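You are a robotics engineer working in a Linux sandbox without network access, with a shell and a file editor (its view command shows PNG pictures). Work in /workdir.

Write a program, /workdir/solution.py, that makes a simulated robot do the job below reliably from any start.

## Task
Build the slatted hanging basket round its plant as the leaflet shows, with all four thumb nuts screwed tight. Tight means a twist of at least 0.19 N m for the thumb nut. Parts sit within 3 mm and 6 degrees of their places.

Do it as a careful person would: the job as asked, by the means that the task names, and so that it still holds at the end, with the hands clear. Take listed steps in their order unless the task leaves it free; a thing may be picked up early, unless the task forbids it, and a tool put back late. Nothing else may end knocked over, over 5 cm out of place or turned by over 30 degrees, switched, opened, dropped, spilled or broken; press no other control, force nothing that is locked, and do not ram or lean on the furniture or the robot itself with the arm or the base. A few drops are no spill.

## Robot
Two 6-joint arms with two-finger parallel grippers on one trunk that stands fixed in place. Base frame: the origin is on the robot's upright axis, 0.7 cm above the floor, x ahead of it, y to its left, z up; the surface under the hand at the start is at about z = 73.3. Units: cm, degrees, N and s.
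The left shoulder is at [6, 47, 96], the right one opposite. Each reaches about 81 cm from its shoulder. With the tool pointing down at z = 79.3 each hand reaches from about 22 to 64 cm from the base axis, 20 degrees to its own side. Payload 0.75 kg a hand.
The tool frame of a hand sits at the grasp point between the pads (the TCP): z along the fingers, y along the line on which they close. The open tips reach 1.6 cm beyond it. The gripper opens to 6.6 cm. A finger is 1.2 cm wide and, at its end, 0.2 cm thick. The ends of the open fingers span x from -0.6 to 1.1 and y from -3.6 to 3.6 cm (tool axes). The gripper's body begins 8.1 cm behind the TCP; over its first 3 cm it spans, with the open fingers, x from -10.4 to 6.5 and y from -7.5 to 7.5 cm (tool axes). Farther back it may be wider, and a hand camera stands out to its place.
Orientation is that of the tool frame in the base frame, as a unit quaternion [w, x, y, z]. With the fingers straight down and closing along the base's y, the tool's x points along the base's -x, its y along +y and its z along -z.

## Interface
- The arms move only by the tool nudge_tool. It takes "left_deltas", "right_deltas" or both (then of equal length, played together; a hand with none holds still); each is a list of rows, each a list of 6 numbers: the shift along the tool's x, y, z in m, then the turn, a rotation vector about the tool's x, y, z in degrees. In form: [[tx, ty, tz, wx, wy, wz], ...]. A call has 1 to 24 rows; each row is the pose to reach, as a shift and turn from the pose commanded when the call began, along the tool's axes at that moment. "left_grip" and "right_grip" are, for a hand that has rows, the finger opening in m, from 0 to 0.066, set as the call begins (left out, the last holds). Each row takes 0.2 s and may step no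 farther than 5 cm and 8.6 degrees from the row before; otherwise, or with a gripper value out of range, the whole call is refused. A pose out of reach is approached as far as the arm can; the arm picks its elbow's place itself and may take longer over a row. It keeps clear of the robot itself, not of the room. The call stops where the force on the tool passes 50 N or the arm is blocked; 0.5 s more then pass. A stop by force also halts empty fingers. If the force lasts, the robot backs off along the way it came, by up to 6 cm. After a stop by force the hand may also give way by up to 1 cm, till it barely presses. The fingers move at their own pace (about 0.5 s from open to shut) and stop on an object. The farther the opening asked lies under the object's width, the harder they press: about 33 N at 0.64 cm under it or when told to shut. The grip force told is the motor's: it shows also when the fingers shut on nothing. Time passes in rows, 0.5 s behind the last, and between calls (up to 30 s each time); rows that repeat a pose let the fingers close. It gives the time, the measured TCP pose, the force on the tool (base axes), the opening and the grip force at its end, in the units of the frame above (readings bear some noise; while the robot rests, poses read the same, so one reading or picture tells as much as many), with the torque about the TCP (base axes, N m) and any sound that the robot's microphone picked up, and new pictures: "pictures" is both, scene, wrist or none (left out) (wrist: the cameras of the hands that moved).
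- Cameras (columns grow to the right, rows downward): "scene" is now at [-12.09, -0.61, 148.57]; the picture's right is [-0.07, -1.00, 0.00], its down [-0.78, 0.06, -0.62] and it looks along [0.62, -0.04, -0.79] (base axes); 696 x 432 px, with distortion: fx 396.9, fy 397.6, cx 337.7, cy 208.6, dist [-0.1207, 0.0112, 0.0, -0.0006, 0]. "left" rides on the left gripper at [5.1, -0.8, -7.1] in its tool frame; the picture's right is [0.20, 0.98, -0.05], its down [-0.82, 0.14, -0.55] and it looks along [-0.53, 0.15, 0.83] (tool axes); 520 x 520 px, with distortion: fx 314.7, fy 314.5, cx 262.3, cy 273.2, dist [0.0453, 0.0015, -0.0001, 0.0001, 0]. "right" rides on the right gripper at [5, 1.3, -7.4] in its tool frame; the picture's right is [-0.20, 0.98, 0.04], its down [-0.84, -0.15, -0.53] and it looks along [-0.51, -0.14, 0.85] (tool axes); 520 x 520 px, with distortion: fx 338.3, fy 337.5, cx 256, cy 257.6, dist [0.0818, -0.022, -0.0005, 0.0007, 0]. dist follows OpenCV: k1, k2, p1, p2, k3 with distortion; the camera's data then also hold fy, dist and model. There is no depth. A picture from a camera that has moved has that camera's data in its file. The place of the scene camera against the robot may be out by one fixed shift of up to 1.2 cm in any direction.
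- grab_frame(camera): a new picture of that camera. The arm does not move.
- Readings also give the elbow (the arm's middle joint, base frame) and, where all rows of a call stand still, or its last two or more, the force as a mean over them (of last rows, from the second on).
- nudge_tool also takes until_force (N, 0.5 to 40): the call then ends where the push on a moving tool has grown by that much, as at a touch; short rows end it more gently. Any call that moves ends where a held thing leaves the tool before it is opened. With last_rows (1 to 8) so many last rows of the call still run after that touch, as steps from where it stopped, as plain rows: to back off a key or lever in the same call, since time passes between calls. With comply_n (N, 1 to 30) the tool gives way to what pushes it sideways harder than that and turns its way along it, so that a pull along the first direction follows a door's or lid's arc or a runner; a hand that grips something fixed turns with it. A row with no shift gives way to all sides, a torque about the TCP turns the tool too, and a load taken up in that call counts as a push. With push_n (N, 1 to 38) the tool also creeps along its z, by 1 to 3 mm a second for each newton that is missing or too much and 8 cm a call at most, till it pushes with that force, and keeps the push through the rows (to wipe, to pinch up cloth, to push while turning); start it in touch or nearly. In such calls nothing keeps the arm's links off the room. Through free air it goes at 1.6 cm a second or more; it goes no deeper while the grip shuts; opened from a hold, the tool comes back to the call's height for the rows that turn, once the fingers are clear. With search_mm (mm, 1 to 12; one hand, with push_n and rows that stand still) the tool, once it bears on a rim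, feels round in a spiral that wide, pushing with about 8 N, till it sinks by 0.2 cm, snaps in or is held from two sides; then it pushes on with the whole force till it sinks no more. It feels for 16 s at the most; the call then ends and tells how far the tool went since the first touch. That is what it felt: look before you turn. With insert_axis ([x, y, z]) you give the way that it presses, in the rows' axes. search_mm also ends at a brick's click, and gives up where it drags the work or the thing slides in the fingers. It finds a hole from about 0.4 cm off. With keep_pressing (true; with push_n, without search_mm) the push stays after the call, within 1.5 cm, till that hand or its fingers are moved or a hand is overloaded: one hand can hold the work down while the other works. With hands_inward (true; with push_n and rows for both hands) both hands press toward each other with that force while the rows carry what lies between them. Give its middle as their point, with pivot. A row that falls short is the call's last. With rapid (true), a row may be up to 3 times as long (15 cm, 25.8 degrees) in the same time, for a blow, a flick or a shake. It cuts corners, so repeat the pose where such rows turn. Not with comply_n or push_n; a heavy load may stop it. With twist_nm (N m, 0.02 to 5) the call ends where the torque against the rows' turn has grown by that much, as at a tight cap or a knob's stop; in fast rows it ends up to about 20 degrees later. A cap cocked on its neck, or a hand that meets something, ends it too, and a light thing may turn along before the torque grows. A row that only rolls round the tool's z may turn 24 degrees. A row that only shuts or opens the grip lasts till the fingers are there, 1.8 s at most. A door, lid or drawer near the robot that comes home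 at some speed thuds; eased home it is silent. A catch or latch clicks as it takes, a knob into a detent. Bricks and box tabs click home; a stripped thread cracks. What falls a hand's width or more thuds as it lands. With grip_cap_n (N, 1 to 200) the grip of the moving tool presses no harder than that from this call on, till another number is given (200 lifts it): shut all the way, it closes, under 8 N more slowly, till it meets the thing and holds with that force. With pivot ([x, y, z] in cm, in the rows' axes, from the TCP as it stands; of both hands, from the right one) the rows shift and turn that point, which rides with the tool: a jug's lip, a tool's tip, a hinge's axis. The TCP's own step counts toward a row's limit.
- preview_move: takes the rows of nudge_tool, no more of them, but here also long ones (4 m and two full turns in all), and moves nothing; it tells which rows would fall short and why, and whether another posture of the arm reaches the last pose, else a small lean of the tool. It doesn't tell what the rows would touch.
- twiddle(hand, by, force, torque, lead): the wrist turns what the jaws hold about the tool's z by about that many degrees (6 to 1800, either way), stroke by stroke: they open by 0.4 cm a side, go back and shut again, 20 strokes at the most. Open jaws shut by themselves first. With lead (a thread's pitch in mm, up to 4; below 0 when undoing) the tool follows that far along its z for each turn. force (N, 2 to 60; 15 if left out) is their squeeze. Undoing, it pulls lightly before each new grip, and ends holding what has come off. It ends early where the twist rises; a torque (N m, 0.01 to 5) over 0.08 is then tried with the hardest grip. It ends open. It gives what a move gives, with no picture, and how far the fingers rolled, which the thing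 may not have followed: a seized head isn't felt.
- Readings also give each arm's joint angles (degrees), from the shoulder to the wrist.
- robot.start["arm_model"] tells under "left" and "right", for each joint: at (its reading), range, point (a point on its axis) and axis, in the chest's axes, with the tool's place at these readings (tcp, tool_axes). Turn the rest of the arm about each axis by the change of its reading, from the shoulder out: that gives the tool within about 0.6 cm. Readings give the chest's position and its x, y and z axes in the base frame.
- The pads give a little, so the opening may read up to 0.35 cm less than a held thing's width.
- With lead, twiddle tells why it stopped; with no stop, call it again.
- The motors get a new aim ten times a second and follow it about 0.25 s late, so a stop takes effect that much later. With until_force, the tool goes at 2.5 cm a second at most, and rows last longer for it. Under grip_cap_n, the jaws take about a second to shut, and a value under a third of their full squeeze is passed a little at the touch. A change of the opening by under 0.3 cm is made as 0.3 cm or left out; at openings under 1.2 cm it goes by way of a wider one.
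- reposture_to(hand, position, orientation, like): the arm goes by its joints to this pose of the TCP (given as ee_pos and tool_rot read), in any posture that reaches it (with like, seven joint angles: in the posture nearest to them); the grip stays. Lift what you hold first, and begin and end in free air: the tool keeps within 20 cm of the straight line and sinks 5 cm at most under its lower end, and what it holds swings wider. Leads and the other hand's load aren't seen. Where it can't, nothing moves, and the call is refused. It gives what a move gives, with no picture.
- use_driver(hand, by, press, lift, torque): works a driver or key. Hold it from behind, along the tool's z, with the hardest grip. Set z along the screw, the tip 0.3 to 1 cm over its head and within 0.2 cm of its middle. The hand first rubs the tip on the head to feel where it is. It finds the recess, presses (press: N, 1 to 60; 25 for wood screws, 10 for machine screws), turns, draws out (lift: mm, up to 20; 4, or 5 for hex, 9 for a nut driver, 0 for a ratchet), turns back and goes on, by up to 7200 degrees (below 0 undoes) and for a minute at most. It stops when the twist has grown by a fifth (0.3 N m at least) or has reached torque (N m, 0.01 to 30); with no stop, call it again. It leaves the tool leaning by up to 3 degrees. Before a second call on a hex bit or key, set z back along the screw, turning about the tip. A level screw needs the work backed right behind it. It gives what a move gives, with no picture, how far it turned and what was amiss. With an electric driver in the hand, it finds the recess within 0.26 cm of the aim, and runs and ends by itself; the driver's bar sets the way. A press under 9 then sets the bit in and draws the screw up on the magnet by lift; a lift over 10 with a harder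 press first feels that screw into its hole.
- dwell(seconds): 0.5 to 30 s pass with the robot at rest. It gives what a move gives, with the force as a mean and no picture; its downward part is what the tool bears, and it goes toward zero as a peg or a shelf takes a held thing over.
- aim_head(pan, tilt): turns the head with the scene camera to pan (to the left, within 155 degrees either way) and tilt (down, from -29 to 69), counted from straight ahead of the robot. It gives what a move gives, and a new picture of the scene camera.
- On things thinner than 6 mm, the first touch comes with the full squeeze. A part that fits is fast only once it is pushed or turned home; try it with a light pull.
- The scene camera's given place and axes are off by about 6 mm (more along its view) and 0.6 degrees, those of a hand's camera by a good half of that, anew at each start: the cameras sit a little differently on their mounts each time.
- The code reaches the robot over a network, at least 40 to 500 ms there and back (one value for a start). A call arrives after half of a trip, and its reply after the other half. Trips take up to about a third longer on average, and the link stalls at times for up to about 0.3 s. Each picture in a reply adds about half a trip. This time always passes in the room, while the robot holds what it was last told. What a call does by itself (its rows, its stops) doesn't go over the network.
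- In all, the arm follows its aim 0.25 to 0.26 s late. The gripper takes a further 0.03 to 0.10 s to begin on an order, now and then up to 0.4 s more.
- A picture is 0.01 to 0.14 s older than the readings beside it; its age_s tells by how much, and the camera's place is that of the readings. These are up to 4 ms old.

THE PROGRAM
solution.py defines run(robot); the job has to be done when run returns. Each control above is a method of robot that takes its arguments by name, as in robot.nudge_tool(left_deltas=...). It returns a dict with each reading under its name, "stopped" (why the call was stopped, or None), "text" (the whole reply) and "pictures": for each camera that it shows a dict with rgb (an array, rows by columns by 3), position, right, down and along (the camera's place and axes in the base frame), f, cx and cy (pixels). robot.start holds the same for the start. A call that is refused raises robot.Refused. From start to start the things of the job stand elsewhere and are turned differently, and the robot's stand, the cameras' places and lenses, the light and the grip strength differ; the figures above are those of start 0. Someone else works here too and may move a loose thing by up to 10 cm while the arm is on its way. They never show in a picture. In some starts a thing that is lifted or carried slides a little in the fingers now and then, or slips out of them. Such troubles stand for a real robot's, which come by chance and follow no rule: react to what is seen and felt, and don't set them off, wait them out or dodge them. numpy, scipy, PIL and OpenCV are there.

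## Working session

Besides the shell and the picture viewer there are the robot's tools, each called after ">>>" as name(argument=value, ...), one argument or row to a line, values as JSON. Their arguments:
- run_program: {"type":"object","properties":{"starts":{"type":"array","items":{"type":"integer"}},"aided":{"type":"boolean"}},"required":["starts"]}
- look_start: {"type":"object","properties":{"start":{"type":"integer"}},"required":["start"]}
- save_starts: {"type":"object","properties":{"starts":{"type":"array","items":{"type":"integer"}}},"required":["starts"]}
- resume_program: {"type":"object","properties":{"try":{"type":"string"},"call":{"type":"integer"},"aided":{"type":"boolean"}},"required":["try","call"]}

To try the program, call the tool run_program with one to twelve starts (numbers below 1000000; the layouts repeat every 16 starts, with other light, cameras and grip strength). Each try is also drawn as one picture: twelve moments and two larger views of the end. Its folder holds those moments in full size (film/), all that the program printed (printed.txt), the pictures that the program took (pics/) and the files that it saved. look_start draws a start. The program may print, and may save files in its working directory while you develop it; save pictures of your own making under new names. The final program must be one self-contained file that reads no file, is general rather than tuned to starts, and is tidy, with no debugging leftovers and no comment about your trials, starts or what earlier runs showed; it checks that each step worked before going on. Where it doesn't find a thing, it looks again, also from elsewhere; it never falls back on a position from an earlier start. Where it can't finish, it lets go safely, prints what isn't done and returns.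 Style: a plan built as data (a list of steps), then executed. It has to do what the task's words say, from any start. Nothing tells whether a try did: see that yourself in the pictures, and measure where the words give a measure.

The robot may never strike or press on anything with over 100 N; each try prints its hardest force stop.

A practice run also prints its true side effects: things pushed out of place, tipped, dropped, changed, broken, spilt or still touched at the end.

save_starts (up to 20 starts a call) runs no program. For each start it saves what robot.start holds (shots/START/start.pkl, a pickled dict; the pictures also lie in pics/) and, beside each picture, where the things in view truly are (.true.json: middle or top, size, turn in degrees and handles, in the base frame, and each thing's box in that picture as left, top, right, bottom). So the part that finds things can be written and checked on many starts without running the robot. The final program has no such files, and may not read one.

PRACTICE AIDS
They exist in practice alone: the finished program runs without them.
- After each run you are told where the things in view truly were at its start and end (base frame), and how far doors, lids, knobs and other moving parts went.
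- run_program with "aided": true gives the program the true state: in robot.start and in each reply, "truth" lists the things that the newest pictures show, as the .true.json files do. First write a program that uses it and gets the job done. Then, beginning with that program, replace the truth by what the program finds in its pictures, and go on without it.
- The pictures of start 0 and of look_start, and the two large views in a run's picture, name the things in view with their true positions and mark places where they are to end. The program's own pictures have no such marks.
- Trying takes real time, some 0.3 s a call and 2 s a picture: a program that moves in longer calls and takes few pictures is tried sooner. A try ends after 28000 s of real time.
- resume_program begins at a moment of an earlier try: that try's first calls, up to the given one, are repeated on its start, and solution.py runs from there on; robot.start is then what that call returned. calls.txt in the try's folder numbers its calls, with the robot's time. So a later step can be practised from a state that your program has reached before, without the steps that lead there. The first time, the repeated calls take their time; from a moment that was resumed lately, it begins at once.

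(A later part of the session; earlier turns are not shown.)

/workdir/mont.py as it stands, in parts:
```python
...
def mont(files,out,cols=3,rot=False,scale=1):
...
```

>>> run_program(
  starts=[208,209,210,211,212,213,214,215,216,217,218,219],
)

```text
start 208: the program ran to its end; ended at 2179 s after 1281 calls; force stops 0; side effects: none; picture: runs/046_start208/film.png
truly, at the start (base frame, cm): slatted basket floor middle [48.2, 10.2, 79.8], turned -89.0 degrees; potted calibrachoa middle [33.5, 14.4, 81.3], turned 159.0 degrees; brown slat middle [39.0, 26.7, 74.0], turned -9.0 degrees; brown slat middle [58.1, -8.2, 74.0], turned -104.0 degrees; brown slat middle [37.6, -19.4, 74.0], turned 33.0 degrees; brown slat middle [32.4, -12.4, 74.0], turned -172.0 degrees; white slat middle [37.7, 41.1, 74.0], turned -3.0 degrees; white slat middle [41.2, -6.8, 74.0], turned 175.0 degrees; white slat middle [56.0, 37.8, 74.0], turned -13.0 degrees; white slat middle [42.5, 58.4, 74.0], turned 103.0 degrees; brown slat middle [53.7, 55.0, 74.0], turned -21.0 degrees; brown slat middle [36.9, 31.9, 74.0], turned -6.0 degrees; brown slat middle [32.8, -39.2, 74.0], turned -176.0 degrees; brown slat middle [51.6, -29.1, 74.0], turned 17.0 degrees; hanger strap middle [52.8, 28.6, 75.5], turned -95.0 degrees; hanger strap middle [64.5, 8.1, 75.5], turned 32.0 degrees
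truly, at the end (base frame, cm): slatted basket floor middle [39.1, 18.2, 79.8], turned -104.0 degrees; potted calibrachoa middle [38.9, 18.3, 83.7], turned 145.0 degrees; brown slat middle [33.8, 19.5, 76.4], turned -104.0 degrees; brown slat middle [33.7, 19.6, 82.4], turned -104.0 degrees; brown slat middle [44.4, 17.0, 82.6], turned 76.0 degrees; brown slat middle [40.4, 23.6, 78.0], turned 166.0 degrees; white slat middle [37.8, 12.8, 81.0], turned 166.0 degrees; white slat middle [40.3, 23.6, 81.0], turned 166.0 degrees; white slat middle [33.7, 19.6, 79.4], turned -103.0 degrees; white slat middle [44.5, 16.9, 79.6], turned -104.0 degrees; brown slat middle [44.5, 16.9, 76.6], turned -103.0 degrees; brown slat middle [37.8, 12.8, 78.0], turned -14.0 degrees; brown slat middle [40.3, 23.7, 83.9], turned 166.0 degrees; brown slat middle [37.7, 12.9, 83.9], turned 166.0 degrees; hanger strap middle [37.6, 12.8, 86.9], turned 166.0 degrees; hanger strap middle [40.3, 23.7, 86.9], turned -14.0 degrees
Setback: a white slat doesn't look as expected.
A nut is tight at 0.26 N m.
A nut is tight at 0.26 N m.
A nut is tight at 0.30 N m.
A nut is tight at 0.30 N m.
The basket is built round its plant, with all four nuts tight.

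start 209: the program ran to its end; ended at 1945 s after 1198 calls; force stops 0; side effects: none; picture: runs/046_start209/film.png
truly, at the start (base frame, cm): slatted basket floor middle [44.0, -17.3, 81.4], turned -96.0 degrees; potted calibrachoa middle [43.4, -4.3, 83.0], turned 127.0 degrees; brown slat middle [53.7, 10.1, 74.7], turned -63.0 degrees; brown slat middle [33.6, -29.4, 74.7], turned 10.0 degrees; brown slat middle [32.9, 8.8, 74.7], turned 12.0 degrees; brown slat middle [35.5, 3.7, 74.7], turned -160.0 degrees; white slat middle [37.9, -40.2, 74.7], turned -169.0 degrees; white slat middle [34.6, -36.0, 74.7], turned 5.0 degrees; white slat middle [31.7, 14.2, 74.7], turned 6.0 degrees; white slat middle [40.9, -48.1, 74.7], turned -16.0 degrees; brown slat middle [43.5, 31.4, 74.7], turned 39.0 degrees; brown slat middle [36.6, -54.4, 74.7], turned -10.0 degrees; brown slat middle [31.3, 31.1, 74.7], turned 94.0 degrees; brown slat middle [41.7, -67.9, 74.7], turned -168.0 degrees; hanger strap middle [60.4, -19.3, 76.4], turned -91.0 degrees; hanger strap middle [56.4, -37.4, 76.4], turned -57.0 degrees
truly, at the end (base frame, cm): slatted basket floor middle [39.3, -22.4, 81.4], turned -123.0 degrees; potted calibrachoa middle [39.2, -22.3, 86.0], turned -159.0 degrees; brown slat middle [44.6, -25.9, 84.6], turned -123.0 degrees; brown slat middle [44.7, -26.0, 77.7], turned 57.0 degrees; brown slat middle [33.8, -18.8, 84.6], turned 57.0 degrees; brown slat middle [42.9, -16.9, 79.4], turned 147.0 degrees; white slat middle [44.6, -25.9, 81.2], turned -123.0 degrees; white slat middle [42.8, -16.9, 82.9], turned -33.0 degrees; white slat middle [35.7, -27.8, 82.9], turned 147.0 degrees; white slat middle [33.8, -18.8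, 81.2], turned 57.0 degrees; brown slat middle [35.7, -27.7, 86.3], turned 147.0 degrees; brown slat middle [35.7, -27.8, 79.4], turned 147.0 degrees; brown slat middle [42.7, -17.0, 86.3], turned -33.0 degrees; brown slat middle [33.9, -18.8, 77.7], turned -123.0 degrees; hanger strap middle [35.6, -27.8, 89.8], turned 147.0 degrees; hanger strap middle [42.8, -16.9, 89.8], turned -34.0 degrees
A nut is tight at 0.26 N m.
A nut is tight at 0.27 N m.
A nut is tight at 0.31 N m.
A nut is tight at 0.26 N m.
The basket is built round its plant, with all four nuts tight.

start 210: the program ran to its end; ended at 2450 s after 1347 calls; force stops 0; side effects: none; picture: runs/046_start210/film.png
truly, at the start (base frame, cm): slatted basket floor middle [55.6, 0.6, 80.8], turned -23.0 degrees; potted calibrachoa middle [32.6, -8.4, 82.3], turned 142.0 degrees; brown slat middle [42.0, 31.9, 74.3], turned -171.0 degrees; brown slat middle [33.8, -17.9, 74.3], turned 6.0 degrees; brown slat middle [44.8, -43.2, 74.3], turned -18.0 degrees; brown slat middle [33.6, 8.9, 74.3], turned -129.0 degrees; white slat middle [42.1, -23.1, 74.3], turned 4.0 degrees; white slat middle [36.7, 20.7, 74.3], turned 3.0 degrees; white slat middle [65.5, 17.4, 74.3], turned -125.0 degrees; white slat middle [34.3, 43.8, 74.3], turned 95.0 degrees; brown slat middle [38.4, 25.2, 74.3], turned 3.0 degrees; brown slat middle [41.1, -34.8, 74.3], turned 18.0 degrees; brown slat middle [37.0, -28.2, 74.3], turned -178.0 degrees; brown slat middle [40.9, -52.1, 74.3], turned -161.0 degrees; hanger strap middle [63.4, 31.9, 76.0], turned -166.0 degrees; hanger strap middle [57.5, -29.3, 76.0], turned -5.0 degrees
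truly, at the end (base frame, cm): slatted basket floor middle [35.3, 16.6, 80.6], turned 10.0 degrees; potted calibrachoa middle [35.4, 16.5, 85.1], turned 152.0 degrees; brown slat middle [34.2, 22.7, 77.0], turned -170.0 degrees; brown slat middle [29.1, 15.5, 78.7], turned 100.0 degrees; brown slat middle [41.5, 17.7, 85.3], turned 100.0 degrees; brown slat middle [36.5, 10.4, 77.0], turned -170.0 degrees; white slat middle [29.2, 15.5, 82.0], turned 100.0 degrees; white slat middle [36.4, 10.4, 80.3], turned 10.0 degrees; white slat middle [41.5, 17.6, 82.0], turned -80.0 degrees; white slat middle [34.2, 22.7, 80.3], turned -170.0 degrees; brown slat middle [41.5, 17.6, 78.7], turned 100.0 degrees; brown slat middle [36.4, 10.4, 83.7], turned 10.0 degrees; brown slat middle [34.3, 22.8, 83.7], turned 10.0 degrees; brown slat middle [29.1, 15.5, 85.3], turned 100.0 degrees; hanger strap middle [41.5, 17.7, 88.7], turned -79.0 degrees; hanger strap middle [29.2, 15.6, 88.7], turned 100.0 degrees
A nut is tight at 0.25 N m.
A nut is tight at 0.29 N m.
A nut is tight at 0.22 N m.
A nut is tight at 0.21 N m.
The basket is built round its plant, with all four nuts tight.

start 211: the program ran to its end; ended at 1989 s after 1199 calls; force stops 0; side effects: none; picture: runs/046_start211/film.png
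truly, at the start (base frame, cm): slatted basket floor middle [45.7, -27.6, 80.4], turned -92.0 degrees; potted calibrachoa middle [62.1, -19.3, 81.8], turned -120.0 degrees; brown slat middle [55.0, -46.7, 74.4], turned -161.0 degrees; brown slat middle [56.0, -71.1, 74.4], turned 1.0 degrees; brown slat middle [45.3, -16.2, 74.4], turned -173.0 degrees; brown slat middle [36.8, -45.1, 74.4], turned -2.0 degrees; white slat middle [41.7, -4.6, 74.4], turned 176.0 degrees; white slat middle [46.7, -10.4, 74.4], turned 9.0 degrees; white slat middle [35.9, 15.0, 74.4], turned 31.0 degrees; white slat middle [36.5, -40.6, 74.4], turned 1.0 degrees; brown slat middle [60.9, 6.4, 74.4], turned -89.0 degrees; brown slat middle [36.4, -57.8, 74.4], turned -8.0 degrees; brown slat middle [50.0, 5.8, 74.4], turned 158.0 degrees; brown slat middle [33.6, -67.1, 74.4], turned -43.0 degrees; hanger strap middle [60.5, -8.9, 76.0], turned 53.0 degrees; hanger strap middle [54.1, -61.0, 76.0], turned -151.0 degrees
truly, at the end (base frame, cm): slatted basket floor middle [43.3, -29.8, 80.4], turned -102.0 degrees; potted calibrachoa middle [43.3, -29.8, 84.5], turned 89.0 degrees; brown slat middle [44.5, -24.2, 78.7], turned 168.0 degrees; brown slat middle [37.7, -28.7, 77.1], turned 78.0 degrees; brown slat middle [48.9, -31.0, 77.1], turned -102.0 degrees; brown slat middle [42.2, -35.4, 78.7], turned 169.0 degrees; white slat middle [48.9, -31.0, 80.2], turned 79.0 degrees; white slat middle [37.7, -28.7, 80.2], turned -102.0 degrees; white slat middle [44.5, -24.2, 81.7], turned -12.0 degrees; white slat middle [42.1, -35.4, 81.7], turned 168.0 degrees; brown slat middle [42.2, -35.4, 84.8], turned 168.0 degrees; brown slat middle [49.0, -31.0, 83.2], turned -102.0 degrees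; brown slat middle [44.5, -24.2, 84.8], turned -12.0 degrees; brown slat middle [37.7, -28.6, 83.2], turned 78.0 degrees; hanger strap middle [42.1, -35.4, 87.8], turned 168.0 degrees; hanger strap middle [44.5, -24.2, 87.8], turned -12.0 degrees
A nut is tight at 0.27 N m.
A nut is tight at 0.23 N m.
A nut is tight at 0.24 N m.
A nut is tight at 0.27 N m.
The basket is built round its plant, with all four nuts tight.

start 212: the program ran to its end; ended at 2080 s after 1178 calls; force stops 0; side effects: none; picture: runs/046_start212/film.png
truly, at the start (base frame, cm): slatted basket floor middle [39.6, -37.1, 81.6], turned -105.0 degrees; potted calibrachoa middle [24.3, -37.4, 83.2], turned 70.0 degrees; brown slat middle [44.0, -54.4, 75.1], turned -172.0 degrees; brown slat middle [33.3, -21.3, 75.1], turned -23.0 degrees; brown slat middle [52.5, -27.1, 75.1], turned 172.0 degrees; brown slat middle [23.7, -58.0, 75.1], turned -111.0 degrees; white slat middle [35.9, -16.4, 75.1], turned 169.0 degrees; white slat middle [34.7, -48.7, 75.1], turned -13.0 degrees; white slat middle [44.0, -5.9, 75.1], turned -16.0 degrees; white slat middle [50.3, -63.8, 75.1], turned -5.0 degrees; brown slat middle [42.6, -13.7, 75.1], turned -14.0 degrees; brown slat middle [48.2, -74.0, 75.1], turned 33.0 degrees; brown slat middle [54.2, 6.5, 75.1], turned 28.0 degrees; brown slat middle [27.0, -82.4, 75.1], turned -42.0 degrees; hanger strap middle [68.3, -14.9, 76.7], turned -110.0 degrees; hanger strap middle [57.4, -52.7, 76.7], turned -75.0 degrees
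truly, at the end (base frame, cm): slatted basket floor middle [42.4, -39.6, 81.6], turned -105.0 degrees; potted calibrachoa middle [42.5, -39.5, 86.1], turned -157.0 degrees; brown slat middle [48.5, -41.2, 84.7], turned 75.0 degrees; brown slat middle [36.3, -37.9, 84.7], turned -105.0 degrees; brown slat middle [44.0, -33.5, 86.4], turned -15.0 degrees; brown slat middle [40.7, -45.7, 86.4], turned 165.0 degrees; white slat middle [36.3, -37.9, 81.3], turned 75.0 degrees; white slat middle [40.8, -45.6, 83.0], turned -15.0 degrees; white slat middle [48.4, -41.1, 81.3], turned 75.0 degrees; white slat middle [44.0, -33.5, 83.0], turned 165.0 degrees; brown slat middle [44.0, -33.5, 79.7], turned -15.0 degrees; brown slat middle [36.3, -38.0, 78.0], turned -105.0 degrees; brown slat middle [48.4, -41.2, 78.0], turned -105.0 degrees; brown slat middle [40.7, -45.6, 79.7], turned 165.0 degrees; hanger strap middle [40.7, -45.7, 89.7], turned -15.0 degrees; hanger strap middle [44.0, -33.4, 89.7], turned 165.0 degrees
Setback: the right arm was stopped: stopped in row 5 (right hand): the held thing left the tool; the commanded pose is now the measured one.
A nut is tight at 0.25 N m.
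A nut is tight at 0.29 N m.
A nut is tight at 0.27 N m.
A nut is tight at 0.31 N m.
The basket is built round its plant, with all four nuts tight.

start 213: the program ran to its end; ended at 2307 s after 1243 calls; force stops 0; side effects: none; picture: runs/046_start213/film.png
truly, at the start (base frame, cm): slatted basket floor middle [40.8, -22.9, 80.3], turned -87.0 degrees; potted calibrachoa middle [28.2, -18.9, 81.7], turned -79.0 degrees; brown slat middle [36.3, -51.3, 74.1], turned -173.0 degrees; brown slat middle [56.5, -21.2, 74.1], turned -101.0 degrees; brown slat middle [35.0, 5.7, 74.1], turned 4.0 degrees; brown slat middle [32.3, -38.4, 74.1], turned 25.0 degrees; white slat middle [33.5, 1.2, 74.1], turned 175.0 degrees; white slat middle [29.3, -70.5, 74.1], turned -171.0 degrees; white slat middle [47.6, 22.5, 74.1], turned 174.0 degrees; white slat middle [38.3, -60.3, 74.1], turned 16.0 degrees; brown slat middle [36.1, 11.7, 74.1], turned -7.0 degrees; brown slat middle [34.2, -45.3, 74.1], turned -166.0 degrees; brown slat middle [43.6, 15.3, 74.1], turned 164.0 degrees; brown slat middle [33.9, -5.5, 74.1], turned 179.0 degrees; hanger strap middle [52.7, 2.7, 75.7], turned 93.0 degrees; hanger strap middle [55.3, -45.1, 75.7], turned -56.0 degrees
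truly, at the end (base frame, cm): slatted basket floor middle [40.0, -23.5, 80.3], turned -88.0 degrees; potted calibrachoa middle [40.0, -23.5, 84.4], turned -48.0 degrees; brown slat middle [39.8, -17.6, 78.4], turned 2.0 degrees; brown slat middle [34.1, -23.7, 83.1], turned -88.0 degrees; brown slat middle [45.9, -23.3, 83.1], turned -88.0 degrees; brown slat middle [34.1, -23.7, 76.9], turned -88.0 degrees; white slat middle [40.2, -29.3, 81.6], turned -178.0 degrees; white slat middle [45.9, -23.3, 80.0], turned -88.0 degrees; white slat middle [39.8, -17.6, 81.6], turned -178.0 degrees; white slat middle [34.1, -23.7, 80.0], turned 92.0 degrees; brown slat middle [40.2, -29.4, 84.7], turned 2.0 degrees; brown slat middle [40.2, -29.4, 78.4], turned -178.0 degrees; brown slat middle [39.8, -17.6, 84.7], turned 2.0 degrees; brown slat middle [45.8, -23.3, 76.9], turned -88.0 degrees; hanger strap middle [39.8, -17.5, 87.8], turned -178.0 degrees; hanger strap middle [40.2, -29.4, 87.8], turned 2.0 degrees
Setback: a white slat doesn't look as expected.
A nut is tight at 0.29 N m.
A nut is tight at 0.34 N m.
A nut is tight at 0.26 N m.
A nut is tight at 0.28 N m.
The basket is built round its plant, with all four nuts tight.

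start 214: the program ran to its end; ended at 2048 s after 1221 calls; force stops 0; side effects: none; picture: runs/046_start214/film.png
truly, at the start (base frame, cm): slatted basket floor middle [40.8, -17.4, 79.8], turned -61.0 degrees; potted calibrachoa middle [54.8, -24.5, 81.1], turned 48.0 degrees; brown slat middle [36.8, -3.2, 73.9], turned -158.0 degrees; brown slat middle [41.1, -58.3, 73.9], turned 178.0 degrees; brown slat middle [52.7, -13.0, 73.9], turned -87.0 degrees; brown slat middle [35.2, 16.3, 73.9], turned -20.0 degrees; white slat middle [29.1, 1.7, 73.9], turned -2.0 degrees; white slat middle [60.4, -47.0, 73.9], turned -155.0 degrees; white slat middle [25.1, -57.3, 73.9], turned -95.0 degrees; white slat middle [26.9, -16.5, 73.9], turned -88.0 degrees; brown slat middle [29.5, -33.0, 73.9], turned 29.0 degrees; brown slat middle [30.5, -45.1, 73.9], turned -3.0 degrees; brown slat middle [38.7, 7.5, 73.9], turned 168.0 degrees; brown slat middle [50.8, 20.7, 73.9], turned 33.0 degrees; hanger strap middle [57.8, 3.8, 75.4], turned -88.0 degrees; hanger strap middle [53.4, -37.4, 75.4], turned 136.0 degrees
truly, at the end (base frame, cm): slatted basket floor middle [39.9, -18.2, 79.8], turned -66.0 degrees; potted calibrachoa middle [39.9, -18.1, 83.8], turned -48.0 degrees; brown slat middle [34.7, -20.5, 76.5], turned 114.0 degrees; brown slat middle [45.1, -15.8, 82.5], turned 113.0 degrees; brown slat middle [45.0, -15.8, 76.5], turned -66.0 degrees; brown slat middle [42.2, -23.3, 84.1], turned -156.0 degrees; white slat middle [42.2, -23.3, 81.0], turned -156.0 degrees; white slat middle [45.1, -15.9, 79.5], turned -66.0 degrees; white slat middle [34.8, -20.5, 79.5], turned -66.0 degrees; white slat middle [37.6, -13.0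, 81.0], turned -156.0 degrees; brown slat middle [37.7, -13.0, 78.0], turned 24.0 degrees; brown slat middle [42.2, -23.3, 78.0], turned -156.0 degrees; brown slat middle [34.8, -20.4, 82.5], turned 114.0 degrees; brown slat middle [37.7, -12.9, 84.1], turned -156.0 degrees; hanger strap middle [37.7, -12.9, 87.1], turned 24.0 degrees; hanger strap middle [42.2, -23.3, 87.1], turned 24.0 degrees
A nut is tight at 0.29 N m.
A nut is tight at 0.30 N m.
A nut is tight at 0.27 N m.
A nut is tight at 0.28 N m.
The basket is built round its plant, with all four nuts tight.

start 215: the program ran to its end; ended at 2244 s after 1325 calls; force stops 0; side effects: none; picture: runs/046_start215/film.png
truly, at the start (base frame, cm): slatted basket floor middle [43.5, -2.3, 81.1], turned 172.0 degrees; potted calibrachoa middle [30.7, -5.2, 82.4], turned -4.0 degrees; brown slat middle [43.7, 37.8, 75.1], turned -1.0 degrees; brown slat middle [36.4, -11.8, 75.1], turned -8.0 degrees; brown slat middle [28.2, -41.2, 75.1], turned 70.0 degrees; brown slat middle [32.6, -24.1, 75.1], turned 148.0 degrees; white slat middle [39.7, 27.5, 75.1], turned 172.0 degrees; white slat middle [36.3, -17.6, 75.1], turned 177.0 degrees; white slat middle [44.2, 48.9, 75.1], turned 177.0 degrees; white slat middle [50.5, 32.2, 75.1], turned 165.0 degrees; brown slat middle [35.2, 15.0, 75.1], turned -179.0 degrees; brown slat middle [56.5, -35.2, 75.1], turned 25.0 degrees; brown slat middle [60.1, 10.5, 75.1], turned -96.0 degrees; brown slat middle [40.9, -49.0, 75.1], turned 130.0 degrees; hanger strap middle [55.6, 19.8, 76.6], turned -92.0 degrees; hanger strap middle [51.7, -25.3, 76.6], turned 13.0 degrees
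truly, at the end (base frame, cm): slatted basket floor middle [32.9, -14.8, 81.0], turned 136.0 degrees; potted calibrachoa middle [32.7, -14.9, 85.0], turned -56.0 degrees; brown slat middle [28.7, -10.9, 85.3], turned 46.0 degrees; brown slat middle [36.7, -10.7, 83.8], turned -44.0 degrees; brown slat middle [36.8, -10.6, 77.8], turned 136.0 degrees; brown slat middle [28.9, -18.8, 77.6], turned 136.0 degrees; white slat middle [28.9, -18.9, 80.6], turned 136.0 degrees; white slat middle [36.8, -10.7, 80.8], turned 136.0 degrees; white slat middle [28.7, -10.9, 82.2], turned -134.0 degrees; white slat middle [36.9, -18.7, 82.2], turned -134.0 degrees; brown slat middle [28.9, -18.9, 83.7], turned 136.0 degrees; brown slat middle [28.7, -10.9, 79.2], turned 47.0 degrees; brown slat middle [36.9, -18.8, 85.3], turned 47.0 degrees; brown slat middle [37.0, -18.7, 79.2], turned 46.0 degrees; hanger strap middle [28.7, -10.8, 88.3], turned -134.0 degrees; hanger strap middle [36.8, -18.8, 88.3], turned 46.0 degrees
Setback: a brown slat doesn't look as expected.
A nut is tight at 0.26 N m.
A nut is tight at 0.29 N m.
A nut is tight at 0.28 N m.
A nut is tight at 0.28 N m.
The basket is built round its plant, with all four nuts tight.

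start 216: the program ran to its end; ended at 2380 s after 1202 calls; force stops 0; side effects: none; picture: runs/046_start216/film.png
truly, at the start (base frame, cm): slatted basket floor middle [47.5, -15.9, 81.1], turned -74.0 degrees; potted calibrachoa middle [34.7, -11.3, 82.5], turned -159.0 degrees; brown slat middle [39.6, -3.3, 75.2], turned 15.0 degrees; brown slat middle [40.8, -32.8, 75.2], turned 1.0 degrees; brown slat middle [34.3, 11.7, 75.2], turned 16.0 degrees; brown slat middle [43.5, -58.1, 75.2], turned -89.0 degrees; white slat middle [58.3, -43.3, 75.2], turned 13.0 degrees; white slat middle [33.7, 29.4, 75.2], turned -117.0 degrees; white slat middle [36.3, 2.3, 75.2], turned 4.0 degrees; white slat middle [57.4, -55.0, 75.2], turned 94.0 degrees; brown slat middle [35.9, 16.6, 75.2], turned 18.0 degrees; brown slat middle [37.6, -55.3, 75.2], turned -86.0 degrees; brown slat middle [39.0, -40.0, 75.2], turned 172.0 degrees; brown slat middle [39.7, 22.5, 75.2], turned 23.0 degrees; hanger strap middle [51.4, 15.6, 76.7], turned -27.0 degrees; hanger strap middle [64.4, -10.9, 76.7], turned 88.0 degrees
truly, at the end (base frame, cm): slatted basket floor middle [39.2, -20.4, 81.0], turned -77.0 degrees; potted calibrachoa middle [39.1, -20.5, 85.0], turned -55.0 degrees; brown slat middle [40.5, -25.9, 79.3], turned 12.0 degrees; brown slat middle [44.7, -19.2, 83.9], turned -77.0 degrees; brown slat middle [33.7, -21.6, 83.7], turned -77.0 degrees; brown slat middle [33.8, -21.6, 77.7], turned 102.0 degrees; white slat middle [40.5, -25.9, 82.3], turned 13.0 degrees; white slat middle [38.0, -15.0, 82.3], turned -167.0 degrees; white slat middle [33.8, -21.6, 80.7], turned -77.0 degrees; white slat middle [44.7, -19.2, 80.9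], turned -77.0 degrees; brown slat middle [40.4, -25.9, 85.3], turned -167.0 degrees; brown slat middle [44.8, -19.3, 77.9], turned -77.0 degrees; brown slat middle [38.0, -15.0, 79.3], turned -167.0 degrees; brown slat middle [38.0, -14.9, 85.3], turned 13.0 degrees; hanger strap middle [37.9, -14.9, 88.3], turned -167.0 degrees; hanger strap middle [40.3, -26.0, 88.3], turned 13.0 degrees
Setback: a white slat doesn't look as expected.
A nut is tight at 0.29 N m.
Setback: the right arm was stopped: stopped in row 1 (right hand): the held thing left the tool; the commanded pose is now the measured one.
A nut is tight at 0.22 N m.
A nut is tight at 0.27 N m.
A nut is tight at 0.29 N m.
The basket is built round its plant, with all four nuts tight.

start 217: the program ran to its end; ended at 2140 s after 1250 calls; force stops 0; side effects: none; picture: runs/046_start217/film.png
truly, at the start (base frame, cm): slatted basket floor middle [41.9, -12.9, 82.0], turned -81.0 degrees; potted calibrachoa middle [59.0, -20.4, 83.5], turned 81.0 degrees; brown slat middle [51.6, -52.0, 75.6], turned -3.0 degrees; brown slat middle [32.3, 20.0, 75.6], turned 164.0 degrees; brown slat middle [41.4, 13.2, 75.6], turned -11.0 degrees; brown slat middle [41.0, -30.7, 75.6], turned -15.0 degrees; white slat middle [34.9, 1.0, 75.6], turned 26.0 degrees; white slat middle [38.9, -37.1, 75.6], turned -21.0 degrees; white slat middle [55.2, -34.6, 75.6], turned -122.0 degrees; white slat middle [35.7, 6.7, 75.6], turned -166.0 degrees; brown slat middle [33.9, 35.0, 75.6], turned 170.0 degrees; brown slat middle [34.5, -50.9, 75.6], turned 132.0 degrees; brown slat middle [58.3, 15.9, 75.6], turned 95.0 degrees; brown slat middle [42.4, -25.8, 75.6], turned -3.0 degrees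; hanger strap middle [64.6, -6.6, 77.2], turned 105.0 degrees; hanger strap middle [71.5, -29.7, 77.2], turned 54.0 degrees
truly, at the end (base frame, cm): slatted basket floor middle [39.2, -17.0, 81.9], turned -81.0 degrees; potted calibrachoa middle [39.2, -16.9, 86.3], turned 150.0 degrees; brown slat middle [38.2, -10.8, 80.0], turned 9.0 degrees; brown slat middle [33.1, -18.0, 84.9], turned -81.0 degrees; brown slat middle [45.2, -16.1, 85.1], turned 99.0 degrees; brown slat middle [33.1, -17.9, 78.3], turned 99.0 degrees; white slat middle [40.2, -23.1, 83.3], turned 9.0 degrees; white slat middle [45.3, -16.0, 81.8], turned -81.0 degrees; white slat middle [33.1, -17.9, 81.6], turned 99.0 degrees; white slat middle [38.2, -10.9, 83.3], turned -171.0 degrees; brown slat middle [38.2, -10.9, 86.6], turned -171.0 degrees; brown slat middle [45.4, -16.1, 78.5], turned 99.0 degrees; brown slat middle [40.1, -23.1, 86.6], turned 9.0 degrees; brown slat middle [40.1, -23.1, 80.0], turned 9.0 degrees; hanger strap middle [38.1, -10.9, 89.9], turned -171.0 degrees; hanger strap middle [40.0, -23.1, 89.9], turned -171.0 degrees
Setback: a brown slat doesn't look as expected.
A nut is tight at 0.26 N m.
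A nut is tight at 0.27 N m.
A nut is tight at 0.27 N m.
A nut is tight at 0.27 N m.
The basket is built round its plant, with all four nuts tight.

start 218: the program ran to its end; ended at 2149 s after 1256 calls; force stops 0; side effects: none; picture: runs/046_start218/film.png
truly, at the start (base frame, cm): slatted basket floor middle [35.3, -4.9, 81.7], turned 1.0 degrees; potted calibrachoa middle [62.6, -0.9, 83.1], turned -106.0 degrees; brown slat middle [43.7, 14.7, 75.5], turned -171.0 degrees; brown slat middle [37.6, -20.5, 75.5], turned -11.0 degrees; brown slat middle [35.0, -30.3, 75.5], turned -107.0 degrees; brown slat middle [51.4, -21.1, 75.6], turned 109.0 degrees; white slat middle [37.5, 26.5, 75.5], turned -176.0 degrees; white slat middle [40.5, -52.2, 75.5], turned -5.0 degrees; white slat middle [45.0, 10.0, 75.5], turned 14.0 degrees; white slat middle [51.9, -1.0, 75.7], turned 67.0 degrees; brown slat middle [36.8, 21.6, 75.5], turned 8.0 degrees; brown slat middle [50.4, -42.4, 75.5], turned -90.0 degrees; brown slat middle [37.8, 36.9, 75.5], turned 180.0 degrees; brown slat middle [37.4, -45.3, 75.5], turned -11.0 degrees; hanger strap middle [55.5, 22.5, 77.0], turned 31.0 degrees; hanger strap middle [60.4, -23.4, 77.0], turned -43.0 degrees
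truly, at the end (base frame, cm): slatted basket floor middle [37.0, -32.0, 81.5], turned -64.0 degrees; potted calibrachoa middle [37.1, -31.9, 85.7], turned 91.0 degrees; brown slat middle [31.7, -34.5, 84.4], turned 116.0 degrees; brown slat middle [34.4, -26.5, 79.6], turned 26.0 degrees; brown slat middle [39.7, -37.3, 79.6], turned -154.0 degrees; brown slat middle [31.6, -34.6, 78.0], turned -63.0 degrees; white slat middle [34.4, -26.6, 82.8], turned -154.0 degrees; white slat middle [31.7, -34.6, 81.2], turned -64.0 degrees; white slat middle [39.6, -37.3, 82.8], turned 26.0 degrees; white slat middle [42.4, -29.4, 81.2], turned -64.0 degrees; brown slat middle [39.6, -37.4, 86.0], turned 26.0 degrees; brown slat middle [42.4, -29.3, 78.0], turned 116.0 degrees; brown slat middle [34.4, -26.6, 86.0], turned 26.0 degrees; brown slat middle [42.4, -29.3, 84.4], turned -64.0 degrees; hanger strap middle [34.4, -26.5, 89.1], turned -154.0 degrees; hanger strap middle [39.6, -37.4, 89.1], turned 26.0 degrees
A nut is tight at 0.25 N m.
A nut is tight at 0.24 N m.
A nut is tight at 0.24 N m.
A nut is tight at 0.27 N m.
The basket is built round its plant, with all four nuts tight.

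start 219: the program ran to its end; ended at 2186 s after 1202 calls; force stops 0; side effects: none; picture: runs/046_start219/film.png
truly, at the start (base frame, cm): slatted basket floor middle [42.1, -6.8, 82.4], turned 0.0 degrees; potted calibrachoa middle [38.8, -20.2, 84.1], turned -85.0 degrees; brown slat middle [54.2, -3.9, 75.8], turned 91.0 degrees; brown slat middle [40.7, -43.3, 75.6], turned 19.0 degrees; brown slat middle [61.4, 21.2, 75.6], turned 67.0 degrees; brown slat middle [39.5, -25.3, 75.6], turned 1.0 degrees; white slat middle [41.7, 9.6, 75.6], turned 22.0 degrees; white slat middle [44.4, -34.1, 75.6], turned 0.0 degrees; white slat middle [39.1, 25.5, 75.6], turned 2.0 degrees; white slat middle [40.8, -58.0, 75.6], turned -2.0 degrees; brown slat middle [38.4, 17.5, 75.6], turned -176.0 degrees; brown slat middle [63.8, -28.2, 75.6], turned -41.0 degrees; brown slat middle [44.4, 29.9, 75.6], turned -2.0 degrees; brown slat middle [40.8, -51.5, 75.6], turned 13.0 degrees; hanger strap middle [65.1, -6.9, 77.4], turned -59.0 degrees; hanger strap middle [60.0, -46.3, 77.4], turned -62.0 degrees
truly, at the end (base frame, cm): slatted basket floor middle [42.5, -38.9, 82.2], turned -27.0 degrees; potted calibrachoa middle [42.5, -38.9, 86.8], turned -180.0 degrees; brown slat middle [39.5, -44.6, 78.5], turned -27.0 degrees; brown slat middle [36.8, -36.0, 80.2], turned 64.0 degrees; brown slat middle [36.7, -36.0, 87.1], turned 63.0 degrees; brown slat middle [48.3, -41.7, 80.2], turned 63.0 degrees; white slat middle [39.6, -44.6, 81.9], turned -26.0 degrees; white slat middle [45.5, -33.1, 81.9], turned -27.0 degrees; white slat middle [36.8, -35.9, 83.6], turned -117.0 degrees; white slat middle [48.3, -41.7, 83.6], turned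 63.0 degrees; brown slat middle [39.7, -44.6, 85.4], turned 153.0 degrees; brown slat middle [45.4, -33.0, 78.5], turned -27.0 degrees; brown slat middle [48.3, -41.8, 87.1], turned 63.0 degrees; brown slat middle [45.5, -33.1, 85.4], turned 153.0 degrees; hanger strap middle [36.8, -35.9, 90.5], turned -117.0 degrees; hanger strap middle [48.4, -41.9, 90.5], turned -117.0 degrees
A nut is tight at 0.27 N m.
A nut is tight at 0.30 N m.
A nut is tight at 0.22 N m.
A nut is tight at 0.29 N m.
The basket is built round its plant, with all four nuts tight.
```

```bash
cd /workdir; ls runs/046_start208 runs/046_start208/film; ls runs/046_start208/pics | tail -5; python -c "
from PIL import Image;import glob
for f in sorted(glob.glob('runs/046_start208/film/*'))[-4:]+['runs/046_start208/film.png']: print(f,Image.open(f).size)"; tail -12 runs/046_start208/calls.txt | cut -c1-250; cat mont.py
```

```text
runs/046_start208:
calls.txt
film
film.png
pics
printed.txt
solution.py

runs/046_start208/film:
00_0s.png
01_47s.png
02_99s.png
03_202s.png
04_314s.png
05_498s.png
06_806s.png
07_996s.png
08_1227s.png
09_1512s.png
10_1858s.png
11_2179s.png
960_left.png
985_left.json
985_left.png
994_left.json
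994_left.png
runs/046_start208/film/08_1227s.png (640, 400)
runs/046_start208/film/09_1512s.png (640, 400)
runs/046_start208/film/10_1858s.png (640, 400)
runs/046_start208/film/11_2179s.png (640, 400)
runs/046_start208/film.png (1280, 1000)
1270 2160.8 s nudge_tool
1271 2161.7 s nudge_tool
1272 2162.5 s nudge_tool
1273 2163.5 s nudge_tool
1274 2164.7 s nudge_tool
1275 2166.2 s nudge_tool
1276 2167.6 s nudge_tool
1277 2169.8 s nudge_tool
1278 2171.1 s nudge_tool
1279 2172.8 s nudge_tool
1280 2177.4 s nudge_tool
1281 2179.0 s nudge_tool
import sys,cv2,numpy as np,os
def mont(files,out,cols=3,rot=False,scale=1):
    ims=[]
    for f in files:
        im=cv2.imread(f) if isinstance(f,str) else f
        if rot: im=im[::-1,::-1].copy()
        if scale!=1: im=cv2.resize(im,None,fx=scale,fy=scale,interpolation=cv2.INTER_AREA if scale<1 else cv2.INTER_CUBIC)
        if isinstance(f,str): cv2.putText(im,os.path.basename(f)[:-4],(3,14),0,.5,(0,0,255),1)
        ims.append(im)
    h=max(i.shape[0] for i in ims);w=max(i.shape[1] for i in ims)
    ims=[np.pad(i,((0,h-i.shape[0]),(0,w-i.shape[1]),(0,0))) for i in ims]
    while len(ims)%cols: ims.append(0*ims[0])
    cv2.imwrite(out,np.vstack([np.hstack(ims[i:i+cols]) for i in range(0,len(ims),cols)]))
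if __name__=='__main__':
    mont(sys.argv[4:],'/workdir/tmp/m.jpg',int(sys.argv[1]),sys.argv[2]=='r',float(sys.argv[3]))
```

View /workdir/runs/046_start210/film.png

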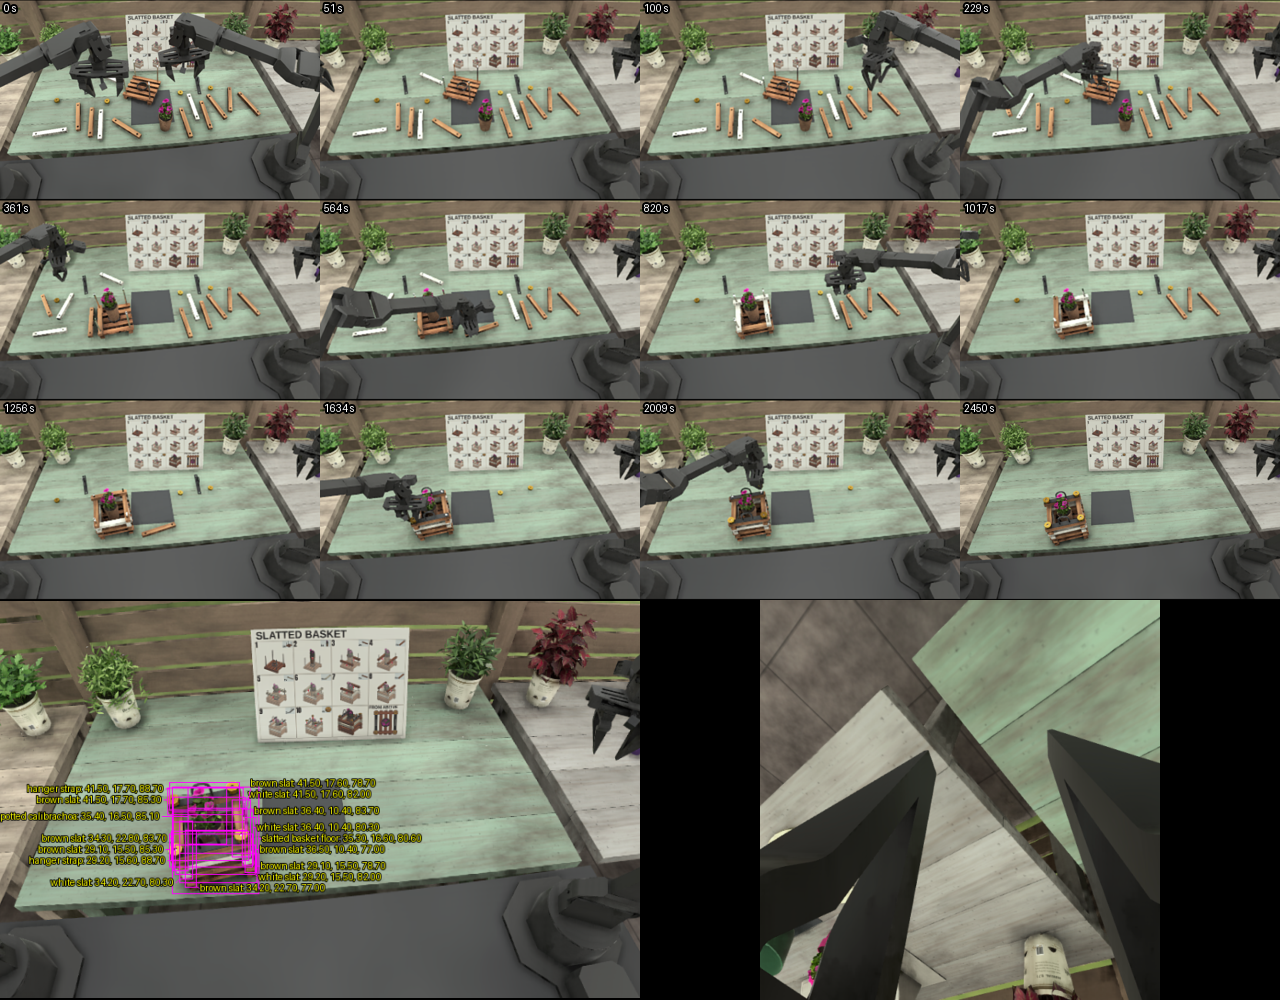

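```bash
cd /workdir && cat > endpics.py <<'E'
import sys,glob,cv2
from mont import mont
ims=[]
for d in sorted(glob.glob(f'runs/{sys.argv[1]}_start*')):
    f=max(glob.glob(d+'/pics/*.png'),key=lambda f:int(f.split('/')[-1].split('_')[0]))
    im=cv2.resize(cv2.imread(f)[::-1,::-1],(440,440),interpolation=cv2.INTER_AREA);cv2.putText(im,d.split('start')[1],(5,25),0,.8,(0,0,255),2);ims.append(im)
mont(ims,'tmp/m.jpg',4)
E
python endpics.py 046
```

```text
(no output)
```

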